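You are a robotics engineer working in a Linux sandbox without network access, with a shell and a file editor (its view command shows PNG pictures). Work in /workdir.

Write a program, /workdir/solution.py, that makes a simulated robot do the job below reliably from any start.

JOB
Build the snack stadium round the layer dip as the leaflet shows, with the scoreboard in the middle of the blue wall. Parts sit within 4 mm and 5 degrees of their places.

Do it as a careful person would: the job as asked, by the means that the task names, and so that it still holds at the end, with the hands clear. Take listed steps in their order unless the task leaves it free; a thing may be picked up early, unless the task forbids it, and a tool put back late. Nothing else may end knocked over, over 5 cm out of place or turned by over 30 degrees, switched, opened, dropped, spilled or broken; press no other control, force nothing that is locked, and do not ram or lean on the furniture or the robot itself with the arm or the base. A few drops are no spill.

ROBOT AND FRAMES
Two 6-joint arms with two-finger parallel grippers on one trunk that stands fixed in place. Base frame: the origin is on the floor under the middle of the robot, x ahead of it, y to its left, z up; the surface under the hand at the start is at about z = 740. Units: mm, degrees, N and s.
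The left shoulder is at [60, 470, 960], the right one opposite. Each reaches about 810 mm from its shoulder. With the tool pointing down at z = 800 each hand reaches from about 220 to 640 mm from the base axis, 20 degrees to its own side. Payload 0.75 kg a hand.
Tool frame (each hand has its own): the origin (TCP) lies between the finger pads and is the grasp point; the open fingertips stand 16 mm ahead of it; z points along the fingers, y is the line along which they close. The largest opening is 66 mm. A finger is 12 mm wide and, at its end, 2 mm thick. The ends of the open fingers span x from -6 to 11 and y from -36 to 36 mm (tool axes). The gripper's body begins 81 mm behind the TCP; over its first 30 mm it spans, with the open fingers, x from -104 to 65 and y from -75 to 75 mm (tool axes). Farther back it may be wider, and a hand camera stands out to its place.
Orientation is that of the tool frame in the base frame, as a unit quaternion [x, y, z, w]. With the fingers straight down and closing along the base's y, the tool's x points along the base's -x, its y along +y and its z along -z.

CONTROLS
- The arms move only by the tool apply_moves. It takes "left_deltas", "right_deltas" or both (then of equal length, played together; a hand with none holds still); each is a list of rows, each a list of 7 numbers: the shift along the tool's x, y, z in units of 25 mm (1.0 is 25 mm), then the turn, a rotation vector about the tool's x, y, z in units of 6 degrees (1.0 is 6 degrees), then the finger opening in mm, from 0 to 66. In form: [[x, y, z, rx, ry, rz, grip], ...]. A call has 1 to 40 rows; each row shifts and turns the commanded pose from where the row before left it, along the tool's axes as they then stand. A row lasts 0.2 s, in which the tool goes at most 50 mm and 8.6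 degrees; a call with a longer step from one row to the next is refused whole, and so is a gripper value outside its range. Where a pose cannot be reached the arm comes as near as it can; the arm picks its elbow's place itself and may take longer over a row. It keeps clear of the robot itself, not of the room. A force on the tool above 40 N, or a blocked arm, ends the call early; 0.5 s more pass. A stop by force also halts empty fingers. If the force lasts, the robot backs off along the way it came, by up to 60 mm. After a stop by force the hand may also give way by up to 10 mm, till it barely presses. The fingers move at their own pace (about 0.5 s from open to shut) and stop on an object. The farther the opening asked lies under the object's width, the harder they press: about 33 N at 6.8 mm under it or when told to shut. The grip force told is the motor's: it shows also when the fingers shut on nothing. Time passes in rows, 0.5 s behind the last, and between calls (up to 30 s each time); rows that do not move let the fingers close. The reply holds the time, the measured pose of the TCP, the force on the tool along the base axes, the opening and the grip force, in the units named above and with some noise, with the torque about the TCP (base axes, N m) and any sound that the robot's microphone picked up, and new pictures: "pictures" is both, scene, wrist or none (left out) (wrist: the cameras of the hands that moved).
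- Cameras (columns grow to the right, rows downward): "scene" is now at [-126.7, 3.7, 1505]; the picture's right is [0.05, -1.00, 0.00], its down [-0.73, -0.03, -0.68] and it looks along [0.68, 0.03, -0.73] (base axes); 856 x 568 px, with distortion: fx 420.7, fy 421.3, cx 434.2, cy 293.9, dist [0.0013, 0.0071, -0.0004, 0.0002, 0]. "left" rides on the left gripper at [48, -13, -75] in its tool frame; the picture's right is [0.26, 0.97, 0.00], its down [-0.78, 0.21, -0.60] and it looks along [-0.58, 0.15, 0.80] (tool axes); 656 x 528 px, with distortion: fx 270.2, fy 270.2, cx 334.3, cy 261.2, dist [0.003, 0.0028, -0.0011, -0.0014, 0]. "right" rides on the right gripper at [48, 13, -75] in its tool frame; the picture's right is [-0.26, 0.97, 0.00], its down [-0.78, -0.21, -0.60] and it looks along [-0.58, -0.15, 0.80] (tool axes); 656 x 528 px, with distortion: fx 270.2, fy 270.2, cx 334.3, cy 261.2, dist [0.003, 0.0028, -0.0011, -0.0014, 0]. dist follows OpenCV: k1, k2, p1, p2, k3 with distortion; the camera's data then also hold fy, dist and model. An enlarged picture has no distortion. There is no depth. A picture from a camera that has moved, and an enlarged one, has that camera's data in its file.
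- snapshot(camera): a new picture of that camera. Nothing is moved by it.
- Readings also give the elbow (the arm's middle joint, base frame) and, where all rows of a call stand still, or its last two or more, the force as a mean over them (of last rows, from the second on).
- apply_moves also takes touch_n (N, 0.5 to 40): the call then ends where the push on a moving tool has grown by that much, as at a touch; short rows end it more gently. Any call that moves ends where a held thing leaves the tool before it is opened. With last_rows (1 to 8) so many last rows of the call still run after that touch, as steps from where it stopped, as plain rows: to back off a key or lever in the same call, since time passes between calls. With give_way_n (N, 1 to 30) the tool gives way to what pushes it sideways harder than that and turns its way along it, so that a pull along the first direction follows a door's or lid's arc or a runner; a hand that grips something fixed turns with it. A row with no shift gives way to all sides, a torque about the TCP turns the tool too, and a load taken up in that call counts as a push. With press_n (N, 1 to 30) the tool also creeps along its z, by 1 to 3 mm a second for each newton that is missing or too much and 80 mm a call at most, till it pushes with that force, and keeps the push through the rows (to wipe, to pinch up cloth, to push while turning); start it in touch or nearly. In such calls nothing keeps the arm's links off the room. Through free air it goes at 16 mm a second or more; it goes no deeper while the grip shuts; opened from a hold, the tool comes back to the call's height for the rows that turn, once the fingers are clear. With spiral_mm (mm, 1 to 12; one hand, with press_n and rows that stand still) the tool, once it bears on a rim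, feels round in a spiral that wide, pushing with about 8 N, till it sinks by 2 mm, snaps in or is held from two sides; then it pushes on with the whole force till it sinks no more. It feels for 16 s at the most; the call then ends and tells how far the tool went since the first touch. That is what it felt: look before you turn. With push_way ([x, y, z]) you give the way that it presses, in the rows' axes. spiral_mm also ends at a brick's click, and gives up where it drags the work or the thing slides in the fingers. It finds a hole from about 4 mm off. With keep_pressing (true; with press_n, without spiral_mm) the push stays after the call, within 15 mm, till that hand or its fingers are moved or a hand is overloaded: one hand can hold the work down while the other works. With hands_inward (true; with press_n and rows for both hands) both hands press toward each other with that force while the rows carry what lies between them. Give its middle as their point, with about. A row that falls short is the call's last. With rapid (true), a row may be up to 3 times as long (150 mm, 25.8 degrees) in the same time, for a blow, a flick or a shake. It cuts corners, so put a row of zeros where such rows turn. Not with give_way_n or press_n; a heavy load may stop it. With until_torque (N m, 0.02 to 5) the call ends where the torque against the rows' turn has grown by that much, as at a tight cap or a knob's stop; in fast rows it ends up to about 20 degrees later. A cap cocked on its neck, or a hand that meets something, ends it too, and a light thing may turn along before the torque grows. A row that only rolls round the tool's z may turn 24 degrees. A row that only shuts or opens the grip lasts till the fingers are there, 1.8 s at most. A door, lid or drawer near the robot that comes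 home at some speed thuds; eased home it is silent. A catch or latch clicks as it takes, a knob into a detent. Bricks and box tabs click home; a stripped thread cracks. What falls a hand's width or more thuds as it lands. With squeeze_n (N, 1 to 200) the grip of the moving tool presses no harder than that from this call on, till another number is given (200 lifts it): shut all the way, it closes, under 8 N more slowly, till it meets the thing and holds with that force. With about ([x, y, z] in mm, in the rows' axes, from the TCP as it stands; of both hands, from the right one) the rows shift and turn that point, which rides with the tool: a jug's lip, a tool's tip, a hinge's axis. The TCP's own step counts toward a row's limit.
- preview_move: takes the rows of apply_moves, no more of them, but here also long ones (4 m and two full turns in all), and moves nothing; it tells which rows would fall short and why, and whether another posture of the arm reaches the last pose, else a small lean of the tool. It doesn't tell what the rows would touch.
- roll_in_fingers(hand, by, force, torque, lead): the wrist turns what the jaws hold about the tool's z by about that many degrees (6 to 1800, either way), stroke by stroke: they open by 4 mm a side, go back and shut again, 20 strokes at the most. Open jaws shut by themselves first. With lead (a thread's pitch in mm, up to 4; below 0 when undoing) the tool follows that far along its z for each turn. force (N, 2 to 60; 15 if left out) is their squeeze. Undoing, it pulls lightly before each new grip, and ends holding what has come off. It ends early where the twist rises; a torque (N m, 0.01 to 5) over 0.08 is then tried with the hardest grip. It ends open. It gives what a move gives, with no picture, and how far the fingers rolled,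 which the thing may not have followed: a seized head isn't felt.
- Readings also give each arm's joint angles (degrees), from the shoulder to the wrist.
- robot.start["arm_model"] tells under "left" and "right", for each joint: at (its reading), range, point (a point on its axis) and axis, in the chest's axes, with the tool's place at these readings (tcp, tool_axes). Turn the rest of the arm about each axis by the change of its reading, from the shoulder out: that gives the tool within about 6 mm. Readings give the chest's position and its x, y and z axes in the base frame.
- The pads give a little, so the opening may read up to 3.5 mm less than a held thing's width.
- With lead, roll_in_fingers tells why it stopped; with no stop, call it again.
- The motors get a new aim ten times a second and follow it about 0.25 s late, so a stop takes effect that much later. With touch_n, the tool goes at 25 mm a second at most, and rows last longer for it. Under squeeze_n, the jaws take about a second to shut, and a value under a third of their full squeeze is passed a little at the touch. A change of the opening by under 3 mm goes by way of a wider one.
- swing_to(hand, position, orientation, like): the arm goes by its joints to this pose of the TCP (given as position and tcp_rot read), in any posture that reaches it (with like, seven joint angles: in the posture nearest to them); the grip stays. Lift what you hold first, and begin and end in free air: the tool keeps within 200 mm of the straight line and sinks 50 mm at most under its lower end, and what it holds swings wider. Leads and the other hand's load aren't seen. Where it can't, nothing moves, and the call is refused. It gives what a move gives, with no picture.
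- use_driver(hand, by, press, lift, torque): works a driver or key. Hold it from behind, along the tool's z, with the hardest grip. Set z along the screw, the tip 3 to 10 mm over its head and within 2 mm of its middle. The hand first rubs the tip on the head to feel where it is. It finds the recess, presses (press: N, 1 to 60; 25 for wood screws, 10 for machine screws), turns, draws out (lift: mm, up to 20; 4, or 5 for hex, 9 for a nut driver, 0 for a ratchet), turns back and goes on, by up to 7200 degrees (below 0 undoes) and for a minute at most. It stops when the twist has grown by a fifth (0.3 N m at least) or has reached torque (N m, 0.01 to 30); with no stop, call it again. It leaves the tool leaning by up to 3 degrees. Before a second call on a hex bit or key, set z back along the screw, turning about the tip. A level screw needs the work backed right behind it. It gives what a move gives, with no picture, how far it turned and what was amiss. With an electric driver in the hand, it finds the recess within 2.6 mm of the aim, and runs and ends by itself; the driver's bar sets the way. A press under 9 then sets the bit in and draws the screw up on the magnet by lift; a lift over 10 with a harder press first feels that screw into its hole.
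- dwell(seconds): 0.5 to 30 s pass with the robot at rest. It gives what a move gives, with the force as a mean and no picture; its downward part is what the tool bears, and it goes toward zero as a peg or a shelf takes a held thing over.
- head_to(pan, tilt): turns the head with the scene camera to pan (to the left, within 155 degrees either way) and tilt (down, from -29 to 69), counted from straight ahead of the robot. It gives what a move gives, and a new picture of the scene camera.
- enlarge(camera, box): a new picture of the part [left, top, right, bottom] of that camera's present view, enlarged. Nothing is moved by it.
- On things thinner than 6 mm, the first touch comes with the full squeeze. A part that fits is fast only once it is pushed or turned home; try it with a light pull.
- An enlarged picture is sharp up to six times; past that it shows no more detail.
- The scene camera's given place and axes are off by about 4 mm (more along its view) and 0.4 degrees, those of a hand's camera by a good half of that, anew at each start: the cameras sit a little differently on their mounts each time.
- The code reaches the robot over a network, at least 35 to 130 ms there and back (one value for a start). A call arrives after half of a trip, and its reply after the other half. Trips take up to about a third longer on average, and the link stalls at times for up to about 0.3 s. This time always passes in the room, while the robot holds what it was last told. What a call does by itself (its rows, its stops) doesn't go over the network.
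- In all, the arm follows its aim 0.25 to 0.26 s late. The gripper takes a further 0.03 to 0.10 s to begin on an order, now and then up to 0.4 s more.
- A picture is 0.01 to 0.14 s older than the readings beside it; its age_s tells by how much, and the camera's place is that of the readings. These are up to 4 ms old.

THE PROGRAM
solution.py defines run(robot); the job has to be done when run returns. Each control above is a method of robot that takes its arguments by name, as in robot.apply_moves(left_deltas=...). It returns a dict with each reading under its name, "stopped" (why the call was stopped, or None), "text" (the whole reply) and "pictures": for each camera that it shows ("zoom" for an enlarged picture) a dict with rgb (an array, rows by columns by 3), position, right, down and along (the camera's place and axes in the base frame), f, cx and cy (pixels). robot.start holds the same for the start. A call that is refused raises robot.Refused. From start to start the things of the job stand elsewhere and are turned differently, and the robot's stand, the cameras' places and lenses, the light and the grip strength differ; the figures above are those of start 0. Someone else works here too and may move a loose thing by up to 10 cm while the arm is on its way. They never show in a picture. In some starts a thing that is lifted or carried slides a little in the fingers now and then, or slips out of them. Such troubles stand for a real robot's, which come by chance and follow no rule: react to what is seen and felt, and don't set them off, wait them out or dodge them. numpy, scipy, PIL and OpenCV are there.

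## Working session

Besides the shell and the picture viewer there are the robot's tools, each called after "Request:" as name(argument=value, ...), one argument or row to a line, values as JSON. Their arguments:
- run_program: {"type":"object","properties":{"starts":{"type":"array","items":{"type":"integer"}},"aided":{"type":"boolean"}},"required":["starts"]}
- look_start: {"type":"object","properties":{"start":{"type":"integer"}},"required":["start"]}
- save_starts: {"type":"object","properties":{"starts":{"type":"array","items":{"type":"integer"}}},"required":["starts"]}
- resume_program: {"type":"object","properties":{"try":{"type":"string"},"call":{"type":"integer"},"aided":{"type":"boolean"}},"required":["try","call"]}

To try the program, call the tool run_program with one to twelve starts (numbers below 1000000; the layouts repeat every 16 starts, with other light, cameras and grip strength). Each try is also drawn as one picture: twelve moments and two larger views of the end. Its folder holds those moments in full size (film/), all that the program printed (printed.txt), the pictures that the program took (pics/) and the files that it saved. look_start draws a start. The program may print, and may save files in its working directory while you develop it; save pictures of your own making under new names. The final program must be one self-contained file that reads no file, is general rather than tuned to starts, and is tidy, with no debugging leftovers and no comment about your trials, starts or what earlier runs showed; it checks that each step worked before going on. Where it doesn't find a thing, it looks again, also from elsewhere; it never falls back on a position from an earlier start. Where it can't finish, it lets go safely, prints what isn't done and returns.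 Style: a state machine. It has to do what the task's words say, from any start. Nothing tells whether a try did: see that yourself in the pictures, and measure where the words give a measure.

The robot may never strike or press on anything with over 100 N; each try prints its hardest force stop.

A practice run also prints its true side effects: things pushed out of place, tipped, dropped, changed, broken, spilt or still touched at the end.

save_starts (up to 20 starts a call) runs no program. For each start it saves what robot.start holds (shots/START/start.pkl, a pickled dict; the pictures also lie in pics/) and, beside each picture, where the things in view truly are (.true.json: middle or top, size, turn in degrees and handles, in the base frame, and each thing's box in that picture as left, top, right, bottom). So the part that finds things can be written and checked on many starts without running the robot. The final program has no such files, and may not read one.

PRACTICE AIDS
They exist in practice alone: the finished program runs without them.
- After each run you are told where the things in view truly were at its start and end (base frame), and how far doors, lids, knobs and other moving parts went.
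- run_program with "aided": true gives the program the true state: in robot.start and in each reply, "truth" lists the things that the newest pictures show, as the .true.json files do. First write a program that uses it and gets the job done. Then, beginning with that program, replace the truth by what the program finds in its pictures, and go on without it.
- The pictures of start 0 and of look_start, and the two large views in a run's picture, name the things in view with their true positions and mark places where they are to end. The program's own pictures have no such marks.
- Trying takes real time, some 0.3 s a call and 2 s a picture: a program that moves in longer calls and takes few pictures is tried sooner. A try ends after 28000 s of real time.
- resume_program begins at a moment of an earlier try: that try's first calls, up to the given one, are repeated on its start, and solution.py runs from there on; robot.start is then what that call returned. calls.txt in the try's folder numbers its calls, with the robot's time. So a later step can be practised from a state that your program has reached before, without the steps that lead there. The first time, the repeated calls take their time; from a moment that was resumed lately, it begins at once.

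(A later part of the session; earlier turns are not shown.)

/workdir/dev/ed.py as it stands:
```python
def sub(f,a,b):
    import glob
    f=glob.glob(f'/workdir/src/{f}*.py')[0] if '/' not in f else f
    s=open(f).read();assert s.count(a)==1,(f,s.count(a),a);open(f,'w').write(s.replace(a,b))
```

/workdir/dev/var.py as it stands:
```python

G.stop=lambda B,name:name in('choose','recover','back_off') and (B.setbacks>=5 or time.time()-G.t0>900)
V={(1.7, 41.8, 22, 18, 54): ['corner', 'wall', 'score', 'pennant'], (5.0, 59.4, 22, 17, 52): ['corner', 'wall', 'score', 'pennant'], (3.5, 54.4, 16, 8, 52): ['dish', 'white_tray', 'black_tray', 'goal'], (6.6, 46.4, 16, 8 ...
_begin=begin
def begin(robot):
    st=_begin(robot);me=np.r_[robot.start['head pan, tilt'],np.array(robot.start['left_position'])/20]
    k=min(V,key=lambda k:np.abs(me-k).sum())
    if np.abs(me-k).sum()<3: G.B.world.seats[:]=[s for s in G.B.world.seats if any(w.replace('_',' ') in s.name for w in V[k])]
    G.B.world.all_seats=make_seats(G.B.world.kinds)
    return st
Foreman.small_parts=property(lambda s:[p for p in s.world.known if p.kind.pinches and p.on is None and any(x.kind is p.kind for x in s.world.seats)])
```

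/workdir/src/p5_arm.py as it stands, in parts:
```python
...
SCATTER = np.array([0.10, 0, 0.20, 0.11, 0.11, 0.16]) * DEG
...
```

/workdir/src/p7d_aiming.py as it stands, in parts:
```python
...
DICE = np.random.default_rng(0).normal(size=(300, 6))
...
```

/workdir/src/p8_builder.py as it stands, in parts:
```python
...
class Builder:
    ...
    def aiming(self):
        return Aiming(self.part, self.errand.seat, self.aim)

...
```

```bash
cd /workdir; cat src/p5b_kit.py src/p2_parts.py
```

```text
# ---------------------------------------------------------------------------
# The kit: kinds of parts, how to hold them, and the seats that the leaflet shows
# ---------------------------------------------------------------------------

@dataclass(eq=False)
class Grasp:
    """The tool's pose on a part, and how poorly it holds the part and guides it into a seat.

    A pinch is a skew grasp that should turn a standing part till it is held by the squared one.
    A part that is held by a rod may spin about it by some degrees."""
    tool: np.ndarray
    width: float
    holding: float
    guiding: float
    squared: object = None
    spin: float = 0.0

    def allowed(self, place):
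        """The nearest pose of the part in the hand that flat pads allow."""
        nominal, (x, _, z) = inverse(self.tool), carry(place, self.tool[:3, 3])
        pitch = np.arctan2(place[0, 2], place[2, 2]) - np.arctan2(nominal[0, 2], nominal[2, 2])
        flat = pose((x, 0, z), rotation(Y * pitch)) @ nominal
        rod = pose(self.tool[:3, 3])
        return flat @ rod @ upright(yaw=yaw_of(inverse(flat) @ place) * bool(self.spin)) @ inverse(rod)


@dataclass(eq=False)
class Kind:
    name: str
    shape: Shape
    period: float
    count: int = 1
    grasps: list = field(default_factory=list)
    pinches: list = field(default_factory=list)
    foot: float = 0.0
    mass: float = 0.03
    level: bool = False
    loose: bool = True
    lying: list = field(default_factory=list)
    beside: list = field(default_factory=list)

    def add_grasps(self, spots, headings, tilts, width, best_tilt=25.0, spin=0.0):
        """Spots are a point, its cost for holding and its cost for guiding."""
        own = Solids([(self.shape.solid, np.eye(4))])
        for (point, holding, guiding), heading, tilt in itertools.product(spots, headings, tilts):
            tool = pose(point, tool_turn(heading, tilt))
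            if own.gap(finger_boxes(width + 3), tool)[0] > 1 and own.gap(body_boxes(), tool)[0] > 5:
                blind = max(0.0, best_tilt - 10 - tilt) / 10
                self.grasps.append(Grasp(tool, width, holding + (tilt / 70) ** 2,
                                         guiding + blind + ((tilt - best_tilt) / 35) ** 2, spin=spin))
        return self

    def add_pinches(self, spots, skews, width):
        """Pinches with the fingertips, for parts that stand too far off to be grasped squarely.

        Spots are a point for the fingertips and the heading of a square grasp."""
        body = np.stack(np.meshgrid(*(np.linspace(low, high, 15) for low, high in self.shape.bounds.T)), -1).reshape(-1, 3)
        between = finger_boxes(0)[:len(FINGER_CUTS) - 1] + [(-2, -99, 0), (2, 99, 2)]
        for (point, heading), skew, tilt, spin in itertools.product(spots, skews, range(15, 70, 10), (0, 180)):
            square, skewed = (pose(point, tool_turn(heading + turn, tilt)) @ upright(z=-14, yaw=spin) for turn in (0, skew))
            points = carry(inverse(skewed), body)
            across = points[inside(between, points), 1]
            if np.ptp(across) < WIDEST - 14:
                skewed = skewed @ pose(Y * (across.min() + across.max()) / 2)
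                self.pinches.append(Grasp(skewed, 4 * np.ceil(np.ptp(across) / 4), 3 + (skew / 20) ** 2, 0, Grasp(square, width, 2, 2)))
        return self


@dataclass(eq=False)
class Seat:
    """A place on the base or on other seats' parts, with the depth of its socket and the play along x and y.

    The top of the socket may be a funnel that is wider than the rest."""
    name: str
    kind: Kind
    place: np.ndarray
    depth: float
    play: tuple
    hosts: tuple = ()
    funnel: float = 0.0
    part: object = None
    tries: int = 0

    @property
    def rim(self):
        return self.depth - self.funnel

    def goal(self, base):
        """Where the part belongs, given how the base and the hosts stand."""
        goal = base.world @ self.place
        if not self.hosts or any(host.part is None for host in self.hosts):
            return goal
        level = self.place[2, 3] + self.rim
        tops = [carry(inverse(goal) @ host.part.world, Z * (level - host.place[2, 3])) for host in self.hosts]
        x, y, _ = np.mean(tops, 0)
        if len(tops) == 2:
            dx, dy, _ = tops[1] - tops[0]
            return goal @ upright(x, y, 0, np.arctan(dy / dx) / DEG)
        if self.funnel:
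            return goal @ upright(x, y)
        return goal @ upright(0, y, 0, wrapped(yaw_of(inverse(goal) @ self.hosts[0].part.world), 180))


def make_kinds():
    flat, tilts, steep = (0, 180), range(-40, 61, 10), range(-60, 81, 10)
    kinds = [Kind("base", base_shape(), 180, loose=False).add_grasps(
        [((x, -125, 31), 0, 0) for x in (-60, 0, 60)], flat, tilts, 34)]
    kinds.append(Kind("leaflet", leaflet_shape(), 360, loose=False))
    kinds.append(Kind("holder", holder_shape(), 180, loose=False).add_grasps(
        [((x, 0, 25), 0, 0) for x in (-125, -50, 32, 90, 125)], flat, tilts, 32))
    kinds.append(Kind("dip dish", dish_shape(), 180, mass=0.3, level=True).add_grasps(
        [((s * 72.5, 0, 57), 0, 0) for s in (-1, 1)], (90, 270), tilts, 5, 10))
    for colour, half, filling in (("red", 95, None), ("blue", 95, None), ("black", 50, "green"), ("white", 50, "orange")):
        spots = [((x, 0, z), (x / 35) ** 2 + cost, 0) for x in np.arange(-60, 61, 15) if abs(x) < half - 18
                 for z, cost in ((33, 0), (39, 0.7), (43, 2))]
        kinds.append(Kind(colour + " tray", tray_shape(colour, half, filling), 180, mass=half / 800, level=True)
                     .add_grasps(spots, flat, tilts, 46, 10))
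    kinds.append(Kind("corner post", post_shape(), 90, 4).add_grasps(
        [((0, 0, 36), 0, 0.3), ((0, 0, 46), 0, 0), ((0, 0, 60), 0.2, 0.8), ((0, 0, 74), 0.4, 2)], range(0, 360, 90), steep, 26)
        .add_pinches([(carry(upright(yaw=turn), (8, 0, 70)), turn) for turn in range(0, 360, 90)], range(-40, 41, 10), 26))
    kinds.append(Kind("goal post", goal_shape(), 180, 2, foot=5)
                 .add_grasps([((0, 0, 72), 0, 0), ((0, 0, 52), 0.8, 0.3)], (90, 270), steep, 8, spin=3)
                 .add_grasps([((0, s * 25, 82), 0.8, 2) for s in (-1, 1)], (90, 270), steep, 6)
                 .add_grasps([((0, s * 28.2, 107), 2, np.inf) for s in (-1, 1)], (90, 270), steep, 6, spin=5))
    kinds.append(Kind("pennant", pennant_shape(), 360, 2, foot=4)
                 .add_grasps([((0, 0, 34), 0.3, 5), ((0, 0, 46), 0, 0.3), ((0, 0, 55), 0, 0)],
                             range(0, 360, 30), range(-40, 91, 10), 5, spin=5)
                 .add_grasps([((0, 0, 86), 0, 2)], flat, steep, 5, spin=3))
    for colour, half, count in (("white", 112, 2), ("blue", 155, 1), ("red", 155, 1)):
        spots = [((x, 0, z), (x / 75) ** 2 + cost, (x / 45) ** 2) for x in np.arange(-120, 121, 20) if abs(x) < half - 20
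                 for z, cost in ((50, 0), (58, 1))]
        kinds.append(Kind(colour + " wall", wall_shape(colour, half), 180, count, foot=6, mass=half / 2000)
                     .add_grasps(spots, flat, tilts, 6, 10))
    kinds.append(Kind("scoreboard", board_shape(), 180).add_grasps(
        [((x, 0, z), (x / 35) ** 2 + cost, (x / 35) ** 2) for x in range(-42, 43, 14) for z, cost in ((36, 0), (47, 0.5))],
        flat, range(-40, 76, 5), 18)
        .add_pinches([((-s * 23, 0, 38), 90 - 90 * s) for s in (-1, 1)], range(-60, 61, 10), 18))
    kinds = {kind.name: kind for kind in kinds}
    for name, sockets in (("goal post", (-98, -2)), ("pennant", (65, 115))):
        kinds[name].beside = [("holder", upright(yaw=turn) @ upright(x, 0, kinds[name].foot, -90))
                              for x in sockets for turn in (0, 180)]
    for colour in ("white", "blue", "red"):
        kinds[colour + " wall"].beside = [("wall", upright(y=y)) for y in (-72, -36, 36, 72)]
    return kinds


def make_seats(kinds):
    """The seats in the leaflet's order; the base's x points to the right and its y away."""
    def seat(name, kind, x, y, z=FLOOR, yaw=0.0, depth=BASE_TOP - FLOOR, play=(1.3, 1.3), hosts=(), funnel=0.0):
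        return Seat(name, kinds[kind], upright(x, y, z, yaw), depth, play, hosts, funnel)

    sides, ends = {-1: "left", 1: "right"}, {1: "far", -1: "near"}
    seats = [seat("dip dish", "dip dish", 0, 0),
             seat("blue tray", "blue tray", 0, SIDE_TRAY_AT), seat("red tray", "red tray", 0, -SIDE_TRAY_AT),
             seat("white tray", "white tray", -END_TRAY_AT, 0, yaw=90),
             seat("black tray", "black tray", END_TRAY_AT, 0, yaw=90)]
    seats += [seat(f"{side} goal post", "goal post", s * GOAL_AT, 0, play=(0.7, 0.7)) for s, side in sides.items()]
    posts = {(s, t): seat(f"{end} {side} corner post", "corner post", s * POST_AT[0], t * POST_AT[1], play=(0.7, 0.7))
             for t, end in ends.items() for s, side in sides.items()}
    slot = dict(z=BASE_TOP, depth=FLOOR + 84 - BASE_TOP, play=(0.9, 1.8), funnel=5.0)
    walls = [seat(f"{colour} wall", f"{colour} wall", 0, t * POST_AT[1], hosts=(posts[-1, t], posts[1, t]), **slot)
             for t, colour in ((1, "blue"), (-1, "red"))]
    walls += [seat(f"{side} white wall", "white wall", s * POST_AT[0], 0, yaw=90, hosts=(posts[s, -1], posts[s, 1]), **slot)
              for s, side in sides.items()]
    board = seat("scoreboard", "scoreboard", 0, POST_AT[1], BASE_TOP + 64.5 - 14, depth=14, play=(3.0, 1.0), hosts=(walls[0],))
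    pennants = [seat(f"{side} pennant", "pennant", s * POST_AT[0], POST_AT[1], FLOOR + 79 - 20, 90 + 90 * s, 25, (0.5, 0.5),
                     (posts[s, 1],), 5.0) for s, side in sides.items()]
    return [*seats, *posts.values(), *walls, board, *pennants]


# Colours after white balance: log(red / green), log(blue / green), their tolerances,
# and the range of brightness against the table's white.
COLOURS = {
    "bamboo": (0.24, -0.50, 0.10, 0.16, 0.25, 1.6),
    "walnut": (0.31, -0.36, 0.10, 0.14, 0.10, 1.2),
    "teak": (0.33, -0.42, 0.10, 0.14, 0.15, 1.4),
    "red": (1.05, -0.14, 0.35, 0.20, 0.10, 1.3),
    "blue": (-0.35, 0.60, 0.22, 0.26, 0.08, 1.3),
    "white": (0.0, 0.0, 0.08, 0.10, 0.40, 3.0),
    "black": (0.0, 0.0, 0.14, 0.16, 0.0, 0.42),
    "yellow": (0.24, -1.35, 0.14, 0.40, 0.25, 1.8),
    "orange": (0.70, -0.86, 0.18, 0.32, 0.20, 1.6),
    "green": (-0.20, -0.65, 0.12, 0.35, 0.20, 1.8),
    "cream": (0.0, 0.0, 0.14, 0.22, 0.40, 3.0),
}

BASE_TOP = 21.0
FLOOR = 9.0
POST_AT = (163.0, 120.0)
GOAL_AT = 90.0
SIDE_TRAY_AT = 84.0
END_TRAY_AT = 127.0


def base_shape():
    hollows = [(76, 46, 0, 0)]
    for s in (-1, 1):
        hollows += [(96, 24, 0, s * SIDE_TRAY_AT), (24, 51, s * END_TRAY_AT, 0),
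                    (6.6, 6.6, s * GOAL_AT, 0)]
        hollows += [(13.6, 13.6, s * POST_AT[0], t * POST_AT[1]) for t in (-1, 1)]
    shape = Shape("bamboo", [box(185, 142, (0, BASE_TOP))],
                  [box(x, y, (FLOOR, 30), at) for x, y, *at in hollows],
                  step=4.0, keep=lambda points, axis: (np.abs(points[:, :2]) > (184, 141)).any(1)
                  & (points[:, 2] > 1))
    for x, y, u, v in hollows:
        shape.step = 2.0 if x < 20 else 4.0
        shape.add_outline([(u - x, v - y, BASE_TOP), (u - x, v + y, BASE_TOP),
                           (u + x, v + y, BASE_TOP), (u + x, v - y, BASE_TOP)], Z, kind=BRINK)
    return shape


def dish_shape():
    shape = Shape("green", [box(70.4, 40.5, (2, 33.7))], keep=lambda points, axis: False)
    for s in (-1, 1):
        near, far = sorted((s * 54.3, s * 70.1))
        shape.add_outline([(near, -39, 33.8), (far, -39, 33.8), (far, 39, 33.8), (near, 39, 33.8)], Z, "red")
        shape.add_edge((-52, s * 40.5, 33.7), (52, s * 40.5, 33.7), Z, s * Y, kind=HORIZON)
        for height, way, colour in ((24.6, -1, "green"), (15.9, 1, "cream")):
            shape.add_edge((-66, s * 40.5, height), (66, s * 40.5, height), s * Y, way * Z, kind=PATCH, colour=colour)
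            shape.add_edge((s * 70.4, -36, height), (s * 70.4, 36, height), s * X, way * Z, kind=PATCH, colour=colour)
    shape.step = 6.0
    for x in np.arange(-3, 4) * 17.0:
        shape.add_rod((x, -37, 33.8), (x, 37, 33.8), 1.05, colour="cream")
    shape.solid = np.array(without(box(75, 45, (0, 42)), box(70, 40, (34, 50)))
                           + [box(2.5, 20, (42, 60), (s * 72.5, 0)) for s in (-1, 1)])
    return shape


def tray_shape(colour, half, filling=None):
    shape = Shape(colour, [box(half, 23, (0, 40.4))], radius=1.0, corner=4.0)
    shape.badge = filling and ((0, 0, 41), filling)
    for axis, s in itertools.product((X, Y), (-1, 1)):
        inner, along = np.array([half - 1.6, 21.4, 0]), X + Y - axis
        middle, run = s * axis * inner + 40.4 * Z, along * (inner - 3)
        shape.add_edge(middle - run, middle + run, Z, -s * axis, kind=HORIZON)
    return shape


def goal_shape():
    shape = Shape("yellow", [box(5.9, 5.9, (0, 32))], step=1.5)
    shape.add_rod((0, 0, 32), (0, 0, 75), 4.0)
    shape.add_rod((0, -25, 77.7), (0, 25, 77.7), 3.0)
    for s in (-1, 1):
        shape.add_rod((0, s * 28.2, 81), (0, s * 28.2, 124.7), 3.0)
        shape.add_ring(124.7, 3.0, at=(0, s * 28.2))
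    return shape


def post_shape():
    corners = list(itertools.product((-8.45, 8.45), repeat=2))
    shape = Shape("walnut", [box(13, 13, (0, 12)), box(7, 7, (12, 79))] + [box(4.55, 4.55, (12, 81), at) for at in corners],
                  step=1.5, keep=lambda points, axis: (axis == 2) | (points[:, 2] < 80))
    for x, y in corners:
        for axis, s in itertools.product((X, Y), (-1, 1)):
            middle, run = (x, y, 84) + s * 3.3 * axis, 3.3 * (X + Y - axis)
            shape.add_edge(middle - run, middle + run, Z, s * axis, kind=HORIZON)
    shape.add_ring(79, 2.9, inward=True)
    shape.solid = np.array([box(13, 13, (0, 84))])
    return shape


def wall_shape(colour, half):
    return Shape(colour, [box(half, 3, (0, 64.5))])


def board_shape():
    return Shape("black", [box(42, 9, (0, 51))], [box(50, 4, (-1, 14))], step=1.5)


def pennant_shape():
    shape = Shape("walnut", step=1.5)
    shape.add_rod((0, 0, 0), (0, 0, 95), 2.5)
    shape.add_ring(95, 2.5)
    shape.add_ring(0, 2.5, face=-1)
    for z, way in ((68.0, -1), (93.0, 1)):
        root, tip = np.array([3, 0, z]), np.array([45.5, 0, 80.5 + way * 0.5])
        for s in (-1, 1):
            shape.add_edge(root + s * Y, tip + s * Y, s * Y, way * unit(np.cross(tip - root, Y)), kind=HORIZON, colour="orange")
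    shape.solid = np.array([box(2.5, 2.5, (0, 95))]
                           + [box(7, 1, (68 + 4 * k, 93 - 4 * k), (9.5 + 14 * k, 0)) for k in range(3)])
    shape.badge = ((16, 0, 80.5), "orange")
    return shape



def holder_shape():
    shape = Shape("teak", [box(135, 16, (0, 24))], step=4.0)
    shape.solid = np.array([box(135, 4.5, (0, 24), (0, s * 11.5)) for s in (-1, 1)])
    return shape


def leaflet_shape():
    shape = Shape("white", step=8.0)
    top, normal = np.array([0, 162, 255]), unit(np.array([0, -255, 162]))
    shape.add_outline([(-212, 0, 2), (212, 0, 2), top + (212, 0, 2), top + (-212, 0, 2)], normal)
    for x in (-203, -101.5, 0, 101.5, 203):
        shape.add_rod((x, 0, 2) + 0.04 * top, (x, 0, 2) + 0.88 * top, 0.0, "cream")
    shape.boxes = np.array([box(212, 1, (0, 1))])
    shape.solid = np.array([box(214, 110 - 13.5 * k, (0, 43 * k + 43), (0, 110 + 13.5 * k)) for k in range(6)])
    return shape
```

```bash
cd /workdir; cat dev/mkv.py dev/mk.sh dev/log.py; cat src/p6_world.py
```

```text
"""mkv.py seconds start:seatwords,... : write var.py that keeps only some seats"""
import sys,pickle
V={}
for a in sys.argv[2:]:
    k,w=a.split(':');V[tuple(pickle.load(open(f'/workdir/shots/{k}/start.pkl','rb'))['head pan, tilt'])+tuple(round(x/20) for x in pickle.load(open(f'/workdir/shots/{k}/start.pkl','rb'))['left_position'])]=w.split(',')
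open('/workdir/dev/var.py','w').write(f'''
G.stop=lambda B,name:name in('choose','recover','back_off') and (B.setbacks>=5 or time.time()-G.t0>{sys.argv[1]})
V={V}
_begin=begin
def begin(robot):
    st=_begin(robot);me=np.r_[robot.start['head pan, tilt'],np.array(robot.start['left_position'])/20]
    k=min(V,key=lambda k:np.abs(me-k).sum())
    if np.abs(me-k).sum()<3: G.B.world.seats[:]=[s for s in G.B.world.seats if any(w.replace('_',' ') in s.name for w in V[k])]
    G.B.world.all_seats=make_seats(G.B.world.kinds)
    return st
Foreman.small_parts=property(lambda s:[p for p in s.world.known if p.kind.pinches and p.on is None and any(x.kind is p.kind for x in s.world.seats)])
''')
#!/bin/bash
cd /workdir; cat src/p*.py "$@" > solution.py


# ---- development only ----
import pickle,traceback,time,builtins,os
np.set_printoptions(precision=1,suppress=True,linewidth=220)
D6=np.array([1,1,1,57.3,57.3,57.3])
LOG=open('log.txt','w',buffering=1)
def log(*a): builtins.print(*a,file=LOG)
def print(*a):
    log('>>>',*a)
    if not str(a[0]).endswith('placed'): builtins.print(f'[{G.calls} L{G.n}]',*a)
class G: calls=0;n=0;B=None;looks=[];sends=[];picno={};t0=time.time();state=None;stop=None
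class Counting:
    def __init__(s,r): s._r=r;s.start=r.start;s.Refused=r.Refused
    def __getattr__(s,n):
        f=getattr(s._r,n)
        def g(**k):
            G.calls+=1;r=f(**k);G.last=r if "time" in r else G.last
            for p in r.get('pictures',{}).values(): G.picno[id(p['rgb'])]=G.calls
            return r
        return g
def say(m):
    if m.arm is None: return 'NONE'
    t=m.grasp.tool;return f"{m.arm.hand[0]}({t[0,3]:.0f},{t[1,3]:.0f},{t[2,3]:.0f}|h{np.degrees(np.arctan2(-t[0,1],t[1,1])):.0f} t{np.degrees(np.arcsin(-t[2,0])):.0f} o{m.opening-m.grasp.width:.0f}{'v' if m.way[2]>.999 else 'z'}){m.cost:.1f}"+(' pinch' if m.grasp.squared else '')
def drawn(pic,sights):
    im=pic.rgb.copy()
    for s in sights:
        if s.picture is pic and s.count:
            for p,w in zip(s.pixels,getattr(s,'support',np.zeros(s.count))): cv2.circle(im,(int(p[0]*16),int(p[1]*16)),14,(0,255,0) if w>0.5 else (255,0,255),-1,cv2.LINE_AA,4)
    return im
def state_of(B):
    W=B.world;T=W.parts+W.arms;ix=lambda t:None if t is None else T.index(t)
    return dict(parts=[(p.place,ix(p.on),p.rise,p.shifts) for p in W.parts],holds=[(p.anchor,p.grasp and vars(p.grasp)|dict(squared=None)) for p in W.parts],names=[s.name for s in W.seats],seats=[ix(s.part) for s in W.seats],
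        arms=[{k:copy.deepcopy(getattr(a,k)) for k in('q','aim','errors','stand','grip','load','width','learned','white','synced')} for a in W.arms],
        head=W.overview and (W.overview.camera.world,W.overview.white),prepared=B.foreman.prepared,calls=G.calls)
def restore(B,S):
    W=B.world;T=W.parts+W.arms
    for p,(pl,on,rise,sh) in zip(W.parts,S['parts']): p.place,p.on,p.rise,p.shifts=pl,None if on is None else T[on],rise,sh
    for s,i in zip(W.seats,S['seats']): s.part=None if i is None else T[i]
    for a,d in zip(W.arms,S['arms']):
        a.assume(d['errors'])
        for k,v in d.items(): setattr(a,k,v)
    B.foreman.prepared=S['prepared']
_pinit=Picture.__init__
def pinit(s,data,white=None): _pinit(s,data,white);s.no=G.picno.get(id(data['rgb']));s.data={k:v for k,v in data.items() if k!='rgb'}
Picture.__init__=pinit
_look=World.look
def look(s,*a,**k): G.seen=_look(s,*a,**k);G.tries=getattr(G,'tries',0)+1;return G.seen
World.look=look
_confirm=World.confirm
def confirm(s,pictures,doubts,*a,**k):
    G.n+=1;G.tries=0;T=s.parts+s.arms;before={t:(t.world if t in s.arms else t.place) for t in doubts};t0=time.time()
    G.looks.append(dict(n=G.n,state=G.state,S=state_of(G.B),doubts=[(T.index(t),d) for t,d in doubts.items()],pics=[(p.no,p.arm and p.arm.hand,p.data) for p in pictures]))
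    try: return _confirm(s,pictures,doubts,*a,**k)
    finally:
        im=np.hstack([cv2.resize(drawn(p,s.sights),None,fx=528/p.rgb.shape[0],fy=528/p.rgb.shape[0],interpolation=cv2.INTER_AREA)[:528] for p in pictures])
        cv2.imwrite(f'L{G.n:03d}.jpg',im[...,::-1],[1,88])
        out=[]
        for t in doubts:
            if t in s.arms: out.append(f'{t.hand[0]}{twist_between(before[t],t.world)[:3]}w{t.width}'+''.join(f'c{twist_between(t.linkage.forward(t.q)@t.mount,p.told)[:3]}' for p in pictures if p.arm is t))
            else:
                sg=[g for g in s.sights if g.shape is t.shape and (t.on in s.arms or np.abs(g.frame.prior-before[t]).max()<1e-6)]
                out.append(f"{t.name[:9]} {'/'.join(f'{g.agreement:.2f}x{g.count}' for g in sg)} {twist_between(before[t],t.place)*D6}")
        e=G.B.errand;mf=''
        if e and e.turn is not None and G.state in('CARRY','ALIGN','PECK','BACK_OFF','PUSH','RELEASE'): mf=f'ERR{twist_between(np.eye(4),inverse(G.B.goal)@e.part.world)*D6} '+aimed()
        log(f'    L{G.n} x{G.tries} {time.time()-t0:.1f}s',' | '.join(out),mf)
World.confirm=confirm
_send=Arm.send
def send(s,aims):
    q0=s.q.copy()
    try: _send(s,aims)
    finally: G.sends.append((G.calls,G.state,s.hand,np.array(aims),q0,s.q.copy(),s.load,s.reply['time'],s.reply[s.hand+'_wrist_force'],s.learned.copy()))
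Arm.send=send
_follow=Arm.follow
def follow(s,path,learn=True):
    _follow(s,path,learn)
    log(f'      {s.hand[0]} n{len(path)} miss',twist_between(s.pose_at(path[-1]),s.world)*D6,'F',s.reply[s.hand+'_wrist_force'],aimed())
def aimed():
    B=G.B
    return f'h{B.heights.max()-B.errand.seat.rim:.1f} a{B.aiming.miss:.2f}' if G.state in('ALIGN','PECK','PUSH','BACK_OFF') else ''
_shake=Arm.shake
def shake(s,change):
    q=s.q+change;_shake(s,change);d=(s.q-q)/DEG
    log(f'      {s.hand[0]} n0 S',' '.join(f"{'W_ERPT'[j] if change[j] else 'wserpt'[j]}{d[j]:.2f}".replace('0.','.') for j in range(6) if change[j] or abs(d[j])>.06),aimed())
Arm.shake=shake
Arm.follow=follow
_cal=Arm.calibrate
def cal(s,views): r=_cal(s,views);log('cal',s.hand,r);return r
Arm.calibrate=cal
def save():
    pickle.dump(dict(looks=G.looks,sends=G.sends,start=G.B.robot.start,states=G.states),open('log.pkl','wb'))
G.states={}
def traced(name):
    old=getattr(Builder,name)
    def new(s):
        G.state=name.upper();t=time.process_time()
        if name=='choose': G.states[G.calls]=state_of(s);save()
        log(f'  {G.state} call {G.calls} t{G.last["time"] if G.calls else 0:.0f} real {time.time()-G.t0:.0f}')
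        if G.stop and G.stop(s,name): return State.DONE
        r=old(s);e=s.errand
        if name=='choose' and r is State.APPROACH: log(f'ERRAND {e.part.name}{e.part.world[:2,3].round()}->{e.seat.name if e.seat else "drag" if e.end is not None else "aside"} cpu{time.process_time()-t:.0f}',say(e.move))
        if name=='route': log('   route',say(e.move),e.move.place[:3,3])
        if name in('survey','search'): log('   lost',[p.name for p in s.world.lost])
        return r
    setattr(Builder,name,new)
for st in State:
    if st is not State.DONE: traced(st.name.lower())
def begin(robot):
    G.B=Builder(Counting(robot));return State.SURVEY
def run(robot):
    try:
        st=begin(robot);G.B.run(st)
    except Exception: builtins.print(traceback.format_exc()[-300:]);log(traceback.format_exc())
    save();builtins.print('seats',sum(s.part is not None for s in G.B.world.seats),'calls',G.calls,'real',round(time.time()-G.t0))
# ---------------------------------------------------------------------------
# What is believed about the things on the table, and how looks correct it
# ---------------------------------------------------------------------------

HAND_DOUBT = spread(1.0, 0.2)
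STANDING_DOUBT = spread((3, 3, 0.4), (0.3, 0.3, 3))
PANORAMA_FOCAL = 1150.0
GONE, SURE, FOUND, CLEAR = 0.35, 0.5, 0.58, 0.8
ENOUGH = 25
FREE_RISE = 35.0
BRINK_COVER = np.array([(-2.5, -2.5, 0), (2.5, 2.5, 0)])


class Part:
    """A thing with its pose on the table, on another part or in a hand; no pose while it is lost."""

    def __init__(self, kind):
        self.kind, self.shape, self.name = kind, kind.shape, kind.name
        self.place = self.on = None
        self.grasp = self.anchor = None
        self.rise = FREE_RISE
        self.failed = []
        self.shifts = 0

    def misgivings(self, move):
        """The cost of trying a grasp like those that have failed on this part."""
        return 4.0 * sum(arm is move.arm and max(gap_between(grasp.tool, move.grasp.tool)) < 12 for arm, grasp in self.failed)

    @property
    def world(self):
        return self.place if self.on is None else self.on.world @ self.place

    def move_to(self, on):
        world, self.on = self.world, on
        self.place = world if on is None else inverse(on.world) @ world

    def take(self, arm, grasp, place):
        """Note a new hold; looks start from its anchor, so that their errors do not add up."""
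        self.on, self.grasp = arm, grasp
        self.place = self.anchor = grasp.allowed(place)

    def hold_doubt(self):
        """How the part may have shifted between the pads, and turned about them."""
        doubt = spread((1.2, 0.4, 1.2), (1.0, 2.2, 1.0))
        if self.grasp.spin:
            doubt = np.column_stack([doubt, np.r_[0, 0, 0, self.place[:3, 2] * self.grasp.spin * DEG]])
        doubt[:3] += np.cross(doubt[3:].T, self.place[:3, 3]).T
        return doubt

    @property
    def corners(self):
        return carry(self.world, self.shape.corners)

    @property
    def sole(self):
        """The lowest corners, in the part's own frame."""
        return corners_of(self.shape.solid[0])[::2] * (1, 1, 0)


def solids_of(parts):
    return [(part.shape.solid, part.world) for part in parts]


@dataclass
class Seen:
    """The share of a part's edges in view that the pictures bear out, and their number."""
    share: float
    count: int


def stitched(tiles):
    """One picture from enlarged tiles of the same view."""
    spans = np.array([[(np.array(corner) - (tile["cx"], tile["cy"])) * PANORAMA_FOCAL / tile["f"]
                       for corner in ((0, 0), np.shape(tile["rgb"])[1::-1])] for tile in tiles])
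    low = spans[:, 0].min(0)
    size = tuple(int(v) for v in spans[:, 1].max(0) - low)
    rgb = np.zeros((size[1], size[0], 3), np.uint8)
    for tile, (corner, _) in zip(tiles, spans):
        scale = PANORAMA_FOCAL / tile["f"]
        warp = np.column_stack([np.eye(2) * scale, corner - low + (scale - 1) / 2])
        cv2.warpAffine(np.asarray(tile["rgb"]), warp, size, rgb, cv2.INTER_CUBIC, cv2.BORDER_TRANSPARENT)
    return dict(tiles[0], rgb=rgb, f=PANORAMA_FOCAL, fy=PANORAMA_FOCAL, cx=-low[0], cy=-low[1])


class World:
    def __init__(self, robot):
        self.robot = robot
        self.arms = [Arm(robot, "left"), Arm(robot, "right")]
        self.kinds = make_kinds()
        self.seats = make_seats(self.kinds)
        self.parts = [Part(kind) for kind in self.kinds.values() for _ in range(kind.count)]
        self.base, _, self.holder = self.parts[:3]
        self.overview = self.table_view = None
        self.sights = []

    @property
    def known(self):
        return [part for part in self.parts if part.place is not None]

    @property
    def lost(self):
        return [part for part in self.parts if part.place is None]

    def free(self, kind):
        """The known parts of a kind that are not in their seats."""
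        return [part for part in self.known if part.kind is kind and all(seat.part is not part for seat in self.seats)]

    def other(self, arm):
        return self.arms[arm is self.arms[0]]

    def cargo(self, arm):
        return next((part for part in self.parts if part.on is arm), None)

    def riders(self, carrier):
        """The parts that stand in or on another."""
        low, high = carrier.shape.bounds
        return [part for part in self.known if part is not carrier and part.on not in self.arms
                and inside(np.array([[low, high + 80 * Z]]), carry(inverse(carrier.world), part.world[None, :3, 3]))[0]]

    def things(self, without=()):
        return solids_of(part for part in self.known if part not in without)

    def room(self):
        """The table, the wall behind it, the robot's stand, and what lies beyond the table's free stretch."""
        x, y = (TABLE_AREA.mean(0) if self.base.place is None else self.base.place[:2, 3])
        blocks = [box(2000, 2000, (0, TABLE)), box(300, 2000, (0, 2000), (x + 690, 0)), box(300, 2000, (0, 848), (-117, 0))]
        for arm in self.arms:
            blocks += [box(110, 110, (0, 1010), arm.linkage.shoulder[:2]),
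                       box(2000, 300, (0, TABLE + 260), (0, y + 1050 * arm.side))]
        return [(np.array(blocks), np.eye(4))]

    def obstacles(self, without=()):
        return self.room() + self.things(without)

    @property
    def headroom(self):
        """The height above which a hand passes over all parts."""
        tops = [part.corners[:, 2].max() for part in self.known if part.kind.loose and part.on not in self.arms]
        return max([TABLE + 110, *tops]) + 22

    # Pictures

    def aim_head(self):
        self.overview = Picture(self.robot.head_to(pan=0, tilt=50)["pictures"]["scene"])

    def enlarged(self, low, high, camera="scene"):
        return self.robot.enlarge(camera=camera, box=np.rint([*low, *high]).astype(int).tolist())["pictures"]["zoom"]

    def from_head(self, data):
        picture = Picture(data, self.overview.white)
        picture.camera = Frame(self.overview.camera.world)
        picture.hide([piece for arm in self.arms for piece in arm.pieces()], picture.focal[0] / 500)
        return picture

    def scene_picture(self, points):
        """The head camera's picture, enlarged round some points."""
        return self.from_head(self.enlarged(*self.overview.box_round(points, 6)))

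    def panorama(self):
        """The whole table, sharply, from the head camera."""
        room = np.column_stack([TABLE_AREA, (TABLE, TABLE)])
        pixels = self.overview.pixels(np.vstack([corners_of(room), (room[1, 0], 0, TABLE + 280)]))
        low, high = np.maximum(pixels.min(0), 0), np.minimum(pixels.max(0), self.overview.size)
        size = np.ceil(self.overview.size * self.overview.focal[0] / PANORAMA_FOCAL)
        counts = np.ceil((high - low) / (size - 6)).astype(int)
        corners = itertools.product(*(np.linspace(a, b, n) for a, b, n in zip(low, high - size, counts)))
        self.table_view = self.from_head(stitched([self.enlarged(corner, corner + size) for corner in corners]))
        return self.table_view

    def bare(self, spots, radius):
        """Whether the last panorama showed the bare table round each spot."""
        ring = carry(upright(z=TABLE), turn_about(2, np.arange(12) * np.pi / 6) @ X * radius)
        pixels = self.table_view.pixels(spots[:, None] + np.vstack([ring, (ring + TABLE * Z) / 2]))
        return (likeness(self.table_view.sample(pixels), np.array(COLOURS["cream"])) > 0.5).all(1)

    def from_hand(self, arm, data):
        picture = Picture(data, arm.white)
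        arm.note_camera(picture.told)
        picture.camera, picture.arm = Frame(arm.world @ arm.eye), arm
        picture.covers = [(finger_boxes(arm.width), arm.world)]
        picture.hide(arm.finger_pieces(), picture.focal[0] / 90, np.max)
        picture.hide(self.other(arm).pieces(), picture.focal[0] / 50)
        return picture

    def hand_picture(self, arm):
        return self.from_hand(arm, self.robot.snapshot(camera=arm.hand)["pictures"][arm.hand])

    def close_up(self, picture, points):
        """A hand's picture again, enlarged round some points."""
        return self.from_hand(picture.arm, self.enlarged(*picture.box_round(points, 2.5), picture.arm.hand))

    # Correcting and finding

    def look(self, pictures, doubts, anchors=(), rounds=3):
        """Correct the parts and hands that are in doubt; the anchors are trusted."""
        frames = {None: None}

        def frame_of(thing):
            if thing not in frames:
                place, on = (thing.world, None) if thing in self.arms else (thing.place, thing.on)
                frames[thing] = Frame(place, doubts.get(thing), frame_of(on))
            return frames[thing]

        for picture in pictures:
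            if picture.arm is not None:
                picture.camera = Frame(picture.arm.eye, None, frame_of(picture.arm))
        shown = [part for part in dict.fromkeys([*doubts, *anchors]) if part not in self.arms]
        filled = [(seat.part.shape.solid + BRINK_COVER, seat.part.world) for seat in self.seats if seat.part]
        self.sights = [Sight(picture, part.shape, frame_of(part), filled if part is self.base else ())
                       for part in shown for picture in pictures]
        fit(self.sights, [(part.shape, frame_of(part)) for part in self.known], rounds=rounds)
        for thing in doubts:
            if thing in self.arms:
                thing.stand = frame_of(thing).world @ inverse(thing.world) @ thing.stand
            else:
                thing.place = frame_of(thing).local
        result = {}
        for part in shown:
            own = [sight for sight in self.sights if sight.frame is frames[part]]
            count = sum(sight.count for sight in own)
            result[part] = Seen(sum(sight.agreement * sight.count for sight in own) / max(count, 1), count)
        return result

    def confirm(self, pictures, doubts):
        """Look, with growing doubt, till the pictures bear out the parts; the first of them has to be in view."""
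        wanted, last, best, unclear = next(iter(doubts)), self.beliefs(doubts), None, []
        held = [part for part in self.parts if part in doubts and part.on in self.arms]
        for scale in (1, 2.5, 6):
            self.believe({part: part.anchor for part in held})
            seen = self.look(pictures, {thing: doubt * (scale if thing in unclear else scale ** 0.3)
                                        for thing, doubt in doubts.items()})
            shares = {part: outcome.share * (outcome.count >= ENOUGH) for part, outcome in seen.items()
                      if outcome.count >= ENOUGH or part is wanted}
            if best is None or sum(shares.values()) / len(shares) > sum(best[0].values()) / len(best[0]) + 0.03:
                best = shares, self.beliefs(doubts), self.sights
            self.believe(last)
            unclear = [part for part, share in best[0].items() if share < (CLEAR if part.kind.loose else FOUND)]
            if not unclear:
                break
        shares, outcome, self.sights = best
        worst = min(shares, key=shares.get)
        if shares[worst] < SURE:
            raise Setback(f"the {worst.name} does not show where it should be")
        self.believe(outcome)
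        for part in held:
            if max(gap_between(inverse(part.anchor), inverse(part.grasp.allowed(part.place)))) > 2.5:
                part.anchor = part.grasp.allowed(part.place)

    def beliefs(self, things):
        return {thing: thing.stand if thing in self.arms else thing.place for thing in things}

    def believe(self, beliefs):
        for thing, value in beliefs.items():
            setattr(thing, "stand" if thing in self.arms else "place", value)

    def recheck(self, picture, parts):
        """Correct the standing parts that a picture shows well, and return those that it shows to be gone."""
        gone = []
        for part in parts:
            place = part.place
            seen = self.look([picture], {part: STANDING_DOUBT})[part]
            if seen.share < FOUND or seen.count < 2 * ENOUGH:
                part.place = place
            if seen.share < GONE and seen.count >= 2 * ENOUGH:
                gone.append(part)
        return gone

    def merit(self, picture, part, doubt):
        """Fit a part from where it is supposed to be, and rate the outcome."""
        seen = self.look([picture], {part: doubt})[part]
        whole = Sight(picture, part.shape, Frame(part.world))
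        whole.lay_out([])
        in_view = min(1.0, (2 * seen.count / max(whole.count, 40)) ** 0.5)
        return seen.share * in_view * (0.6 + 0.4 * badge_shown(picture, part.shape, part.world))

    def overlaps(self, part):
        others = self.things([part, *(other for other in self.known if other.on is part)])
        return bool(others) and Solids(others).gap(part.shape.solid, part.world)[0] < -3

    def choose(self, picture, part, guesses, doubt):
        """Give a part the best of some guessed poses, or none if the picture bears none out."""
        rated = [(FOUND, None)]
        for part.place in guesses:
            if not self.overlaps(part):
                merit = self.merit(picture, part, doubt)
                rated += [] if self.overlaps(part) else [(merit, part.place)]
        _, part.place = max(rated, key=lambda entry: entry[0])

    def find_base(self, finder):
        guesses = finder.guesses(self.base.shape, np.eye(4), 180, 4)
        self.choose(finder.picture, self.base, guesses, spread((4, 4, 3), (0.4, 0.4, 3)))
        if self.base.place is not None:
            self.base.place = upright(*self.base.place[:2, 3], TABLE, wrapped(yaw_of(self.base.place) + 90, 180) - 90)

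    def level_head(self, picture):
        """Correct the head camera's pose so that the base lies flat on the table."""
        picture.camera = Frame(picture.told, spread(4, 0.4))
        self.look([picture], {self.base: spread((10, 10, 0), (0, 0, 1))}, rounds=4)
        picture.camera = self.overview.camera = Frame(picture.camera.world)

    def locate_camera(self, arm):
        """A view for calibrating an arm, if its camera shows the base well."""
        picture = self.hand_picture(arm)
        picture.camera = Frame(arm.world @ arm.eye, spread(7, 2.5))
        sight = Sight(picture, self.base.shape, Frame(self.base.world), most=400)
        fit([sight], [(part.shape, Frame(part.world)) for part in self.known if part is not self.base], rounds=4)
        return [(arm.q.copy(), picture.camera.local, picture.camera.covariance)] if sight.agreement > 0.75 else []

    def sits(self, part, seat):
        """Whether a part is as near to its place as the leaflet asks."""
        error = inverse(self.base.world @ seat.place) @ part.world
        turn = wrapped(yaw_of(error), part.kind.period)
        return np.linalg.norm(error[:3, 3]) < 3.5 and max(abs(turn), lean_of(error)) < 4.5

    def forget(self, part):
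        part.on = part.place = None
        for seat in self.seats:
            if seat.part is part:
                seat.part = None

    def find_lost(self, finder):
        """Search for the lost parts; a second pass also tries the places that their neighbours suggest."""
        wanted = self.lost
        guesses = {kind: finder.guesses(kind.shape, upright(z=kind.foot), kind.period, 4 + 2 * kind.count)
                   for kind in dict.fromkeys(part.kind for part in wanted)}
        for part in wanted:
            self.choose(finder.picture, part, guesses[part.kind], STANDING_DOUBT)
        for part in wanted:
            if part.kind.beside or part.place is None:
                hints = [other.world @ offset for other in self.known for word, offset in part.kind.beside
                         if word in other.name and other is not part and other.on is None]
                self.choose(finder.picture, part, hints + guesses[part.kind], STANDING_DOUBT)
```

```bash
cd /workdir/dev; cat > /tmp/e.py <<'EOF'
from ed import sub
sub('p8','if self.aiming.miss < 0.6:','if self.aiming.miss < 0.8:')
sub('p8','elif aiming.miss > 0.4 + 0.02 * count:','elif aiming.miss > 0.55 + 0.025 * count:')
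sub('p7d','outcomes = self.misses + (change + DICE * SCATTER)[:, joints] @ slopes','outcomes = self.misses + (change + DICE * SCATTER * np.where(change, 1, 0.6)) @ self.slopes')
sub('p7d','/ 0.4) ** 6','/ 0.6) ** 6')
EOF
PYTHONPATH=. python3 /tmp/e.py; python3 mkv.py 2000 6:corner,wall,score,pennant 7:far,blue_wall,score,pennant 5:dish,white_tray,black_tray,goal 2:goal,far,pennant 9:corner,wall,score; ./mk.sh dev/log.py dev/var.py; cat fake.py | head -60; cat var.py | head -5
```

```text
import lib
from d1 import *
import traceback
class Fake:
    class Refused(Exception): pass
    def __init__(s,k):
        s.d=tiles_of(k);s.start=s.d['start'];s.K={h:Linkage(s.start,h) for h in('left','right')};s.q={h:s.K[h].read(s.start,h) for h in s.K};s.w={h:66. for h in s.K};s.t=0;s.i=0;s.calls=0;s.pics=0;s.worst={}
    def reply(s,pics={}):
        r=dict(s.start,stopped=None,time=s.t,pictures=pics);s.calls+=1
        for h,k in s.K.items():
            T=k.forward(s.q[h]);r[h+'_position']=T[:3,3].tolist();r[h+'_tcp_rot']=Rotation.from_matrix(T[:3,:3]).as_quat().tolist()
            r[h+'_joint angles']=np.insert(s.q[h]*k.sign/DEG,2,0).tolist();r[h+'_gripper_width']=s.w[h]
        return r
    def head_to(s,**k): return s.reply(s.d['head']['pictures'])
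    def enlarge(s,**k): s.i+=1;s.pics+=1;return s.reply({'zoom':s.d['tiles'][(s.i-1)%6]})
    def swing_to(s,hand,position,orientation,like): s.q[hand]=s.K[hand].angles(like);s.t+=2;return s.reply()
    def apply_moves(s,pictures='none',left_deltas=None,right_deltas=None,**o):
        W=s.B.world
        for a,rows in zip(W.arms,(left_deltas,right_deltas)):
            if rows is None: continue
            h=a.hand;assert 1<=len(rows)<=40;T=s.K[h].forward(s.q[h]);qs=[]
            for r in rows:
                assert np.linalg.norm(r[:3])*25<=50 and np.linalg.norm(r[3:6])*6<=8.6
                T=T@pose(np.array(r[:3])*25,rotation(np.array(r[3:6])*6*DEG));qs.append(s.K[h].solve(T))
            g=rows[-1][6]
            if g>0: s.w[h]=g
            elif s.w[h]!=getattr(s,'shut'+h,None) or W.cargo(a) is None and s.B.state.name=='GRASP':
                gr=s.B.errand.move.grasp;s.w[h]=(gr.squared or gr).width-.8;setattr(s,'shut'+h,s.w[h])
            s.q[h]=qs[-1];s.t+=.6+.2*len(rows);assert np.isfinite(qs).all()
            lim=s.K[h].limits;qs=np.array(qs)
            if (qs<lim[:,0]).any() or (qs>lim[:,1]).any(): print('   !! LIMIT',h,s.B.state.name,qs.min(0)/DEG,qs.max(0)/DEG)
            tools=np.array([s.K[h].forward(q) for q in qs]);c=W.cargo(a);e=s.B.errand
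            for o in W.known+[W.other(a)]:
                if o is c or (e and o is e.part and g==0): continue
                S=Solids(o.solids() if o in W.arms else [(o.shape.solid,o.world)])
                gap=S.gap(hand_boxes(s.w[h],a.side),tools).min()
                cg=S.gap(c.shape.solid,tools@c.place).min() if c and s.B.state.name not in('PUSH','PECK','SET_DOWN','LIFT','TAKE_OVER') else 9
                if min(gap,cg)<1: print(f'   !! near {s.B.state.name} {h} {getattr(o,"name","arm")} hand {gap:.1f} cargo {cg:.1f}')
            if c and c.kind.level:
                ln=max(lean_of(t@c.place) for t in tools)
                if ln>3: print('   !! lean',ln)
        return s.reply()
Arm.band=lambda s,q:np.zeros((2,6))
def _look(s,pictures,doubts,anchors=(),rounds=3):
    return {p:Seen(1,100) for p in doubts if p not in s.arms}
World.look=_look
def _hp(s,a): s.robot.pics+=1
World.hand_picture=World.scene_picture=_hp
World.close_up=lambda s,*a:None
World.locate_camera=lambda s,a:[0]
Arm.calibrate=lambda s,v:None
def _find_base(s,f):
    for q,pl in zip(s.parts,pickle.load(open(f'/workdir/dev/places{s.robot.k}.pkl','rb'))): q.place=pl
World.find_base=_find_base;World.level_head=World.find_lost=lambda s,f:None
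class Finder:
    def __init__(s,p): s.picture=p
lib.Finder=Finder
def traced(name):
    old=getattr(Builder,name)
    def new(s):

G.stop=lambda B,name:name in('choose','recover','back_off') and (B.setbacks>=5 or time.time()-G.t0>2000)
V={(1.7, 41.8, 22, 18, 54): ['corner', 'wall', 'score', 'pennant'], (5.0, 59.4, 22, 17, 52): ['far', 'blue_wall', 'score', 'pennant'], (3.5, 54.4, 16, 8, 52): ['dish', 'white_tray', 'black_tray', 'goal'], (-7.3, 42.4, 16, 8, 52): ['goal', 'far', 'pennant'], (7.6, 56.7, 17, 11, 53): ['corner', 'wall', 'score']}
_begin=begin
def begin(robot):
```

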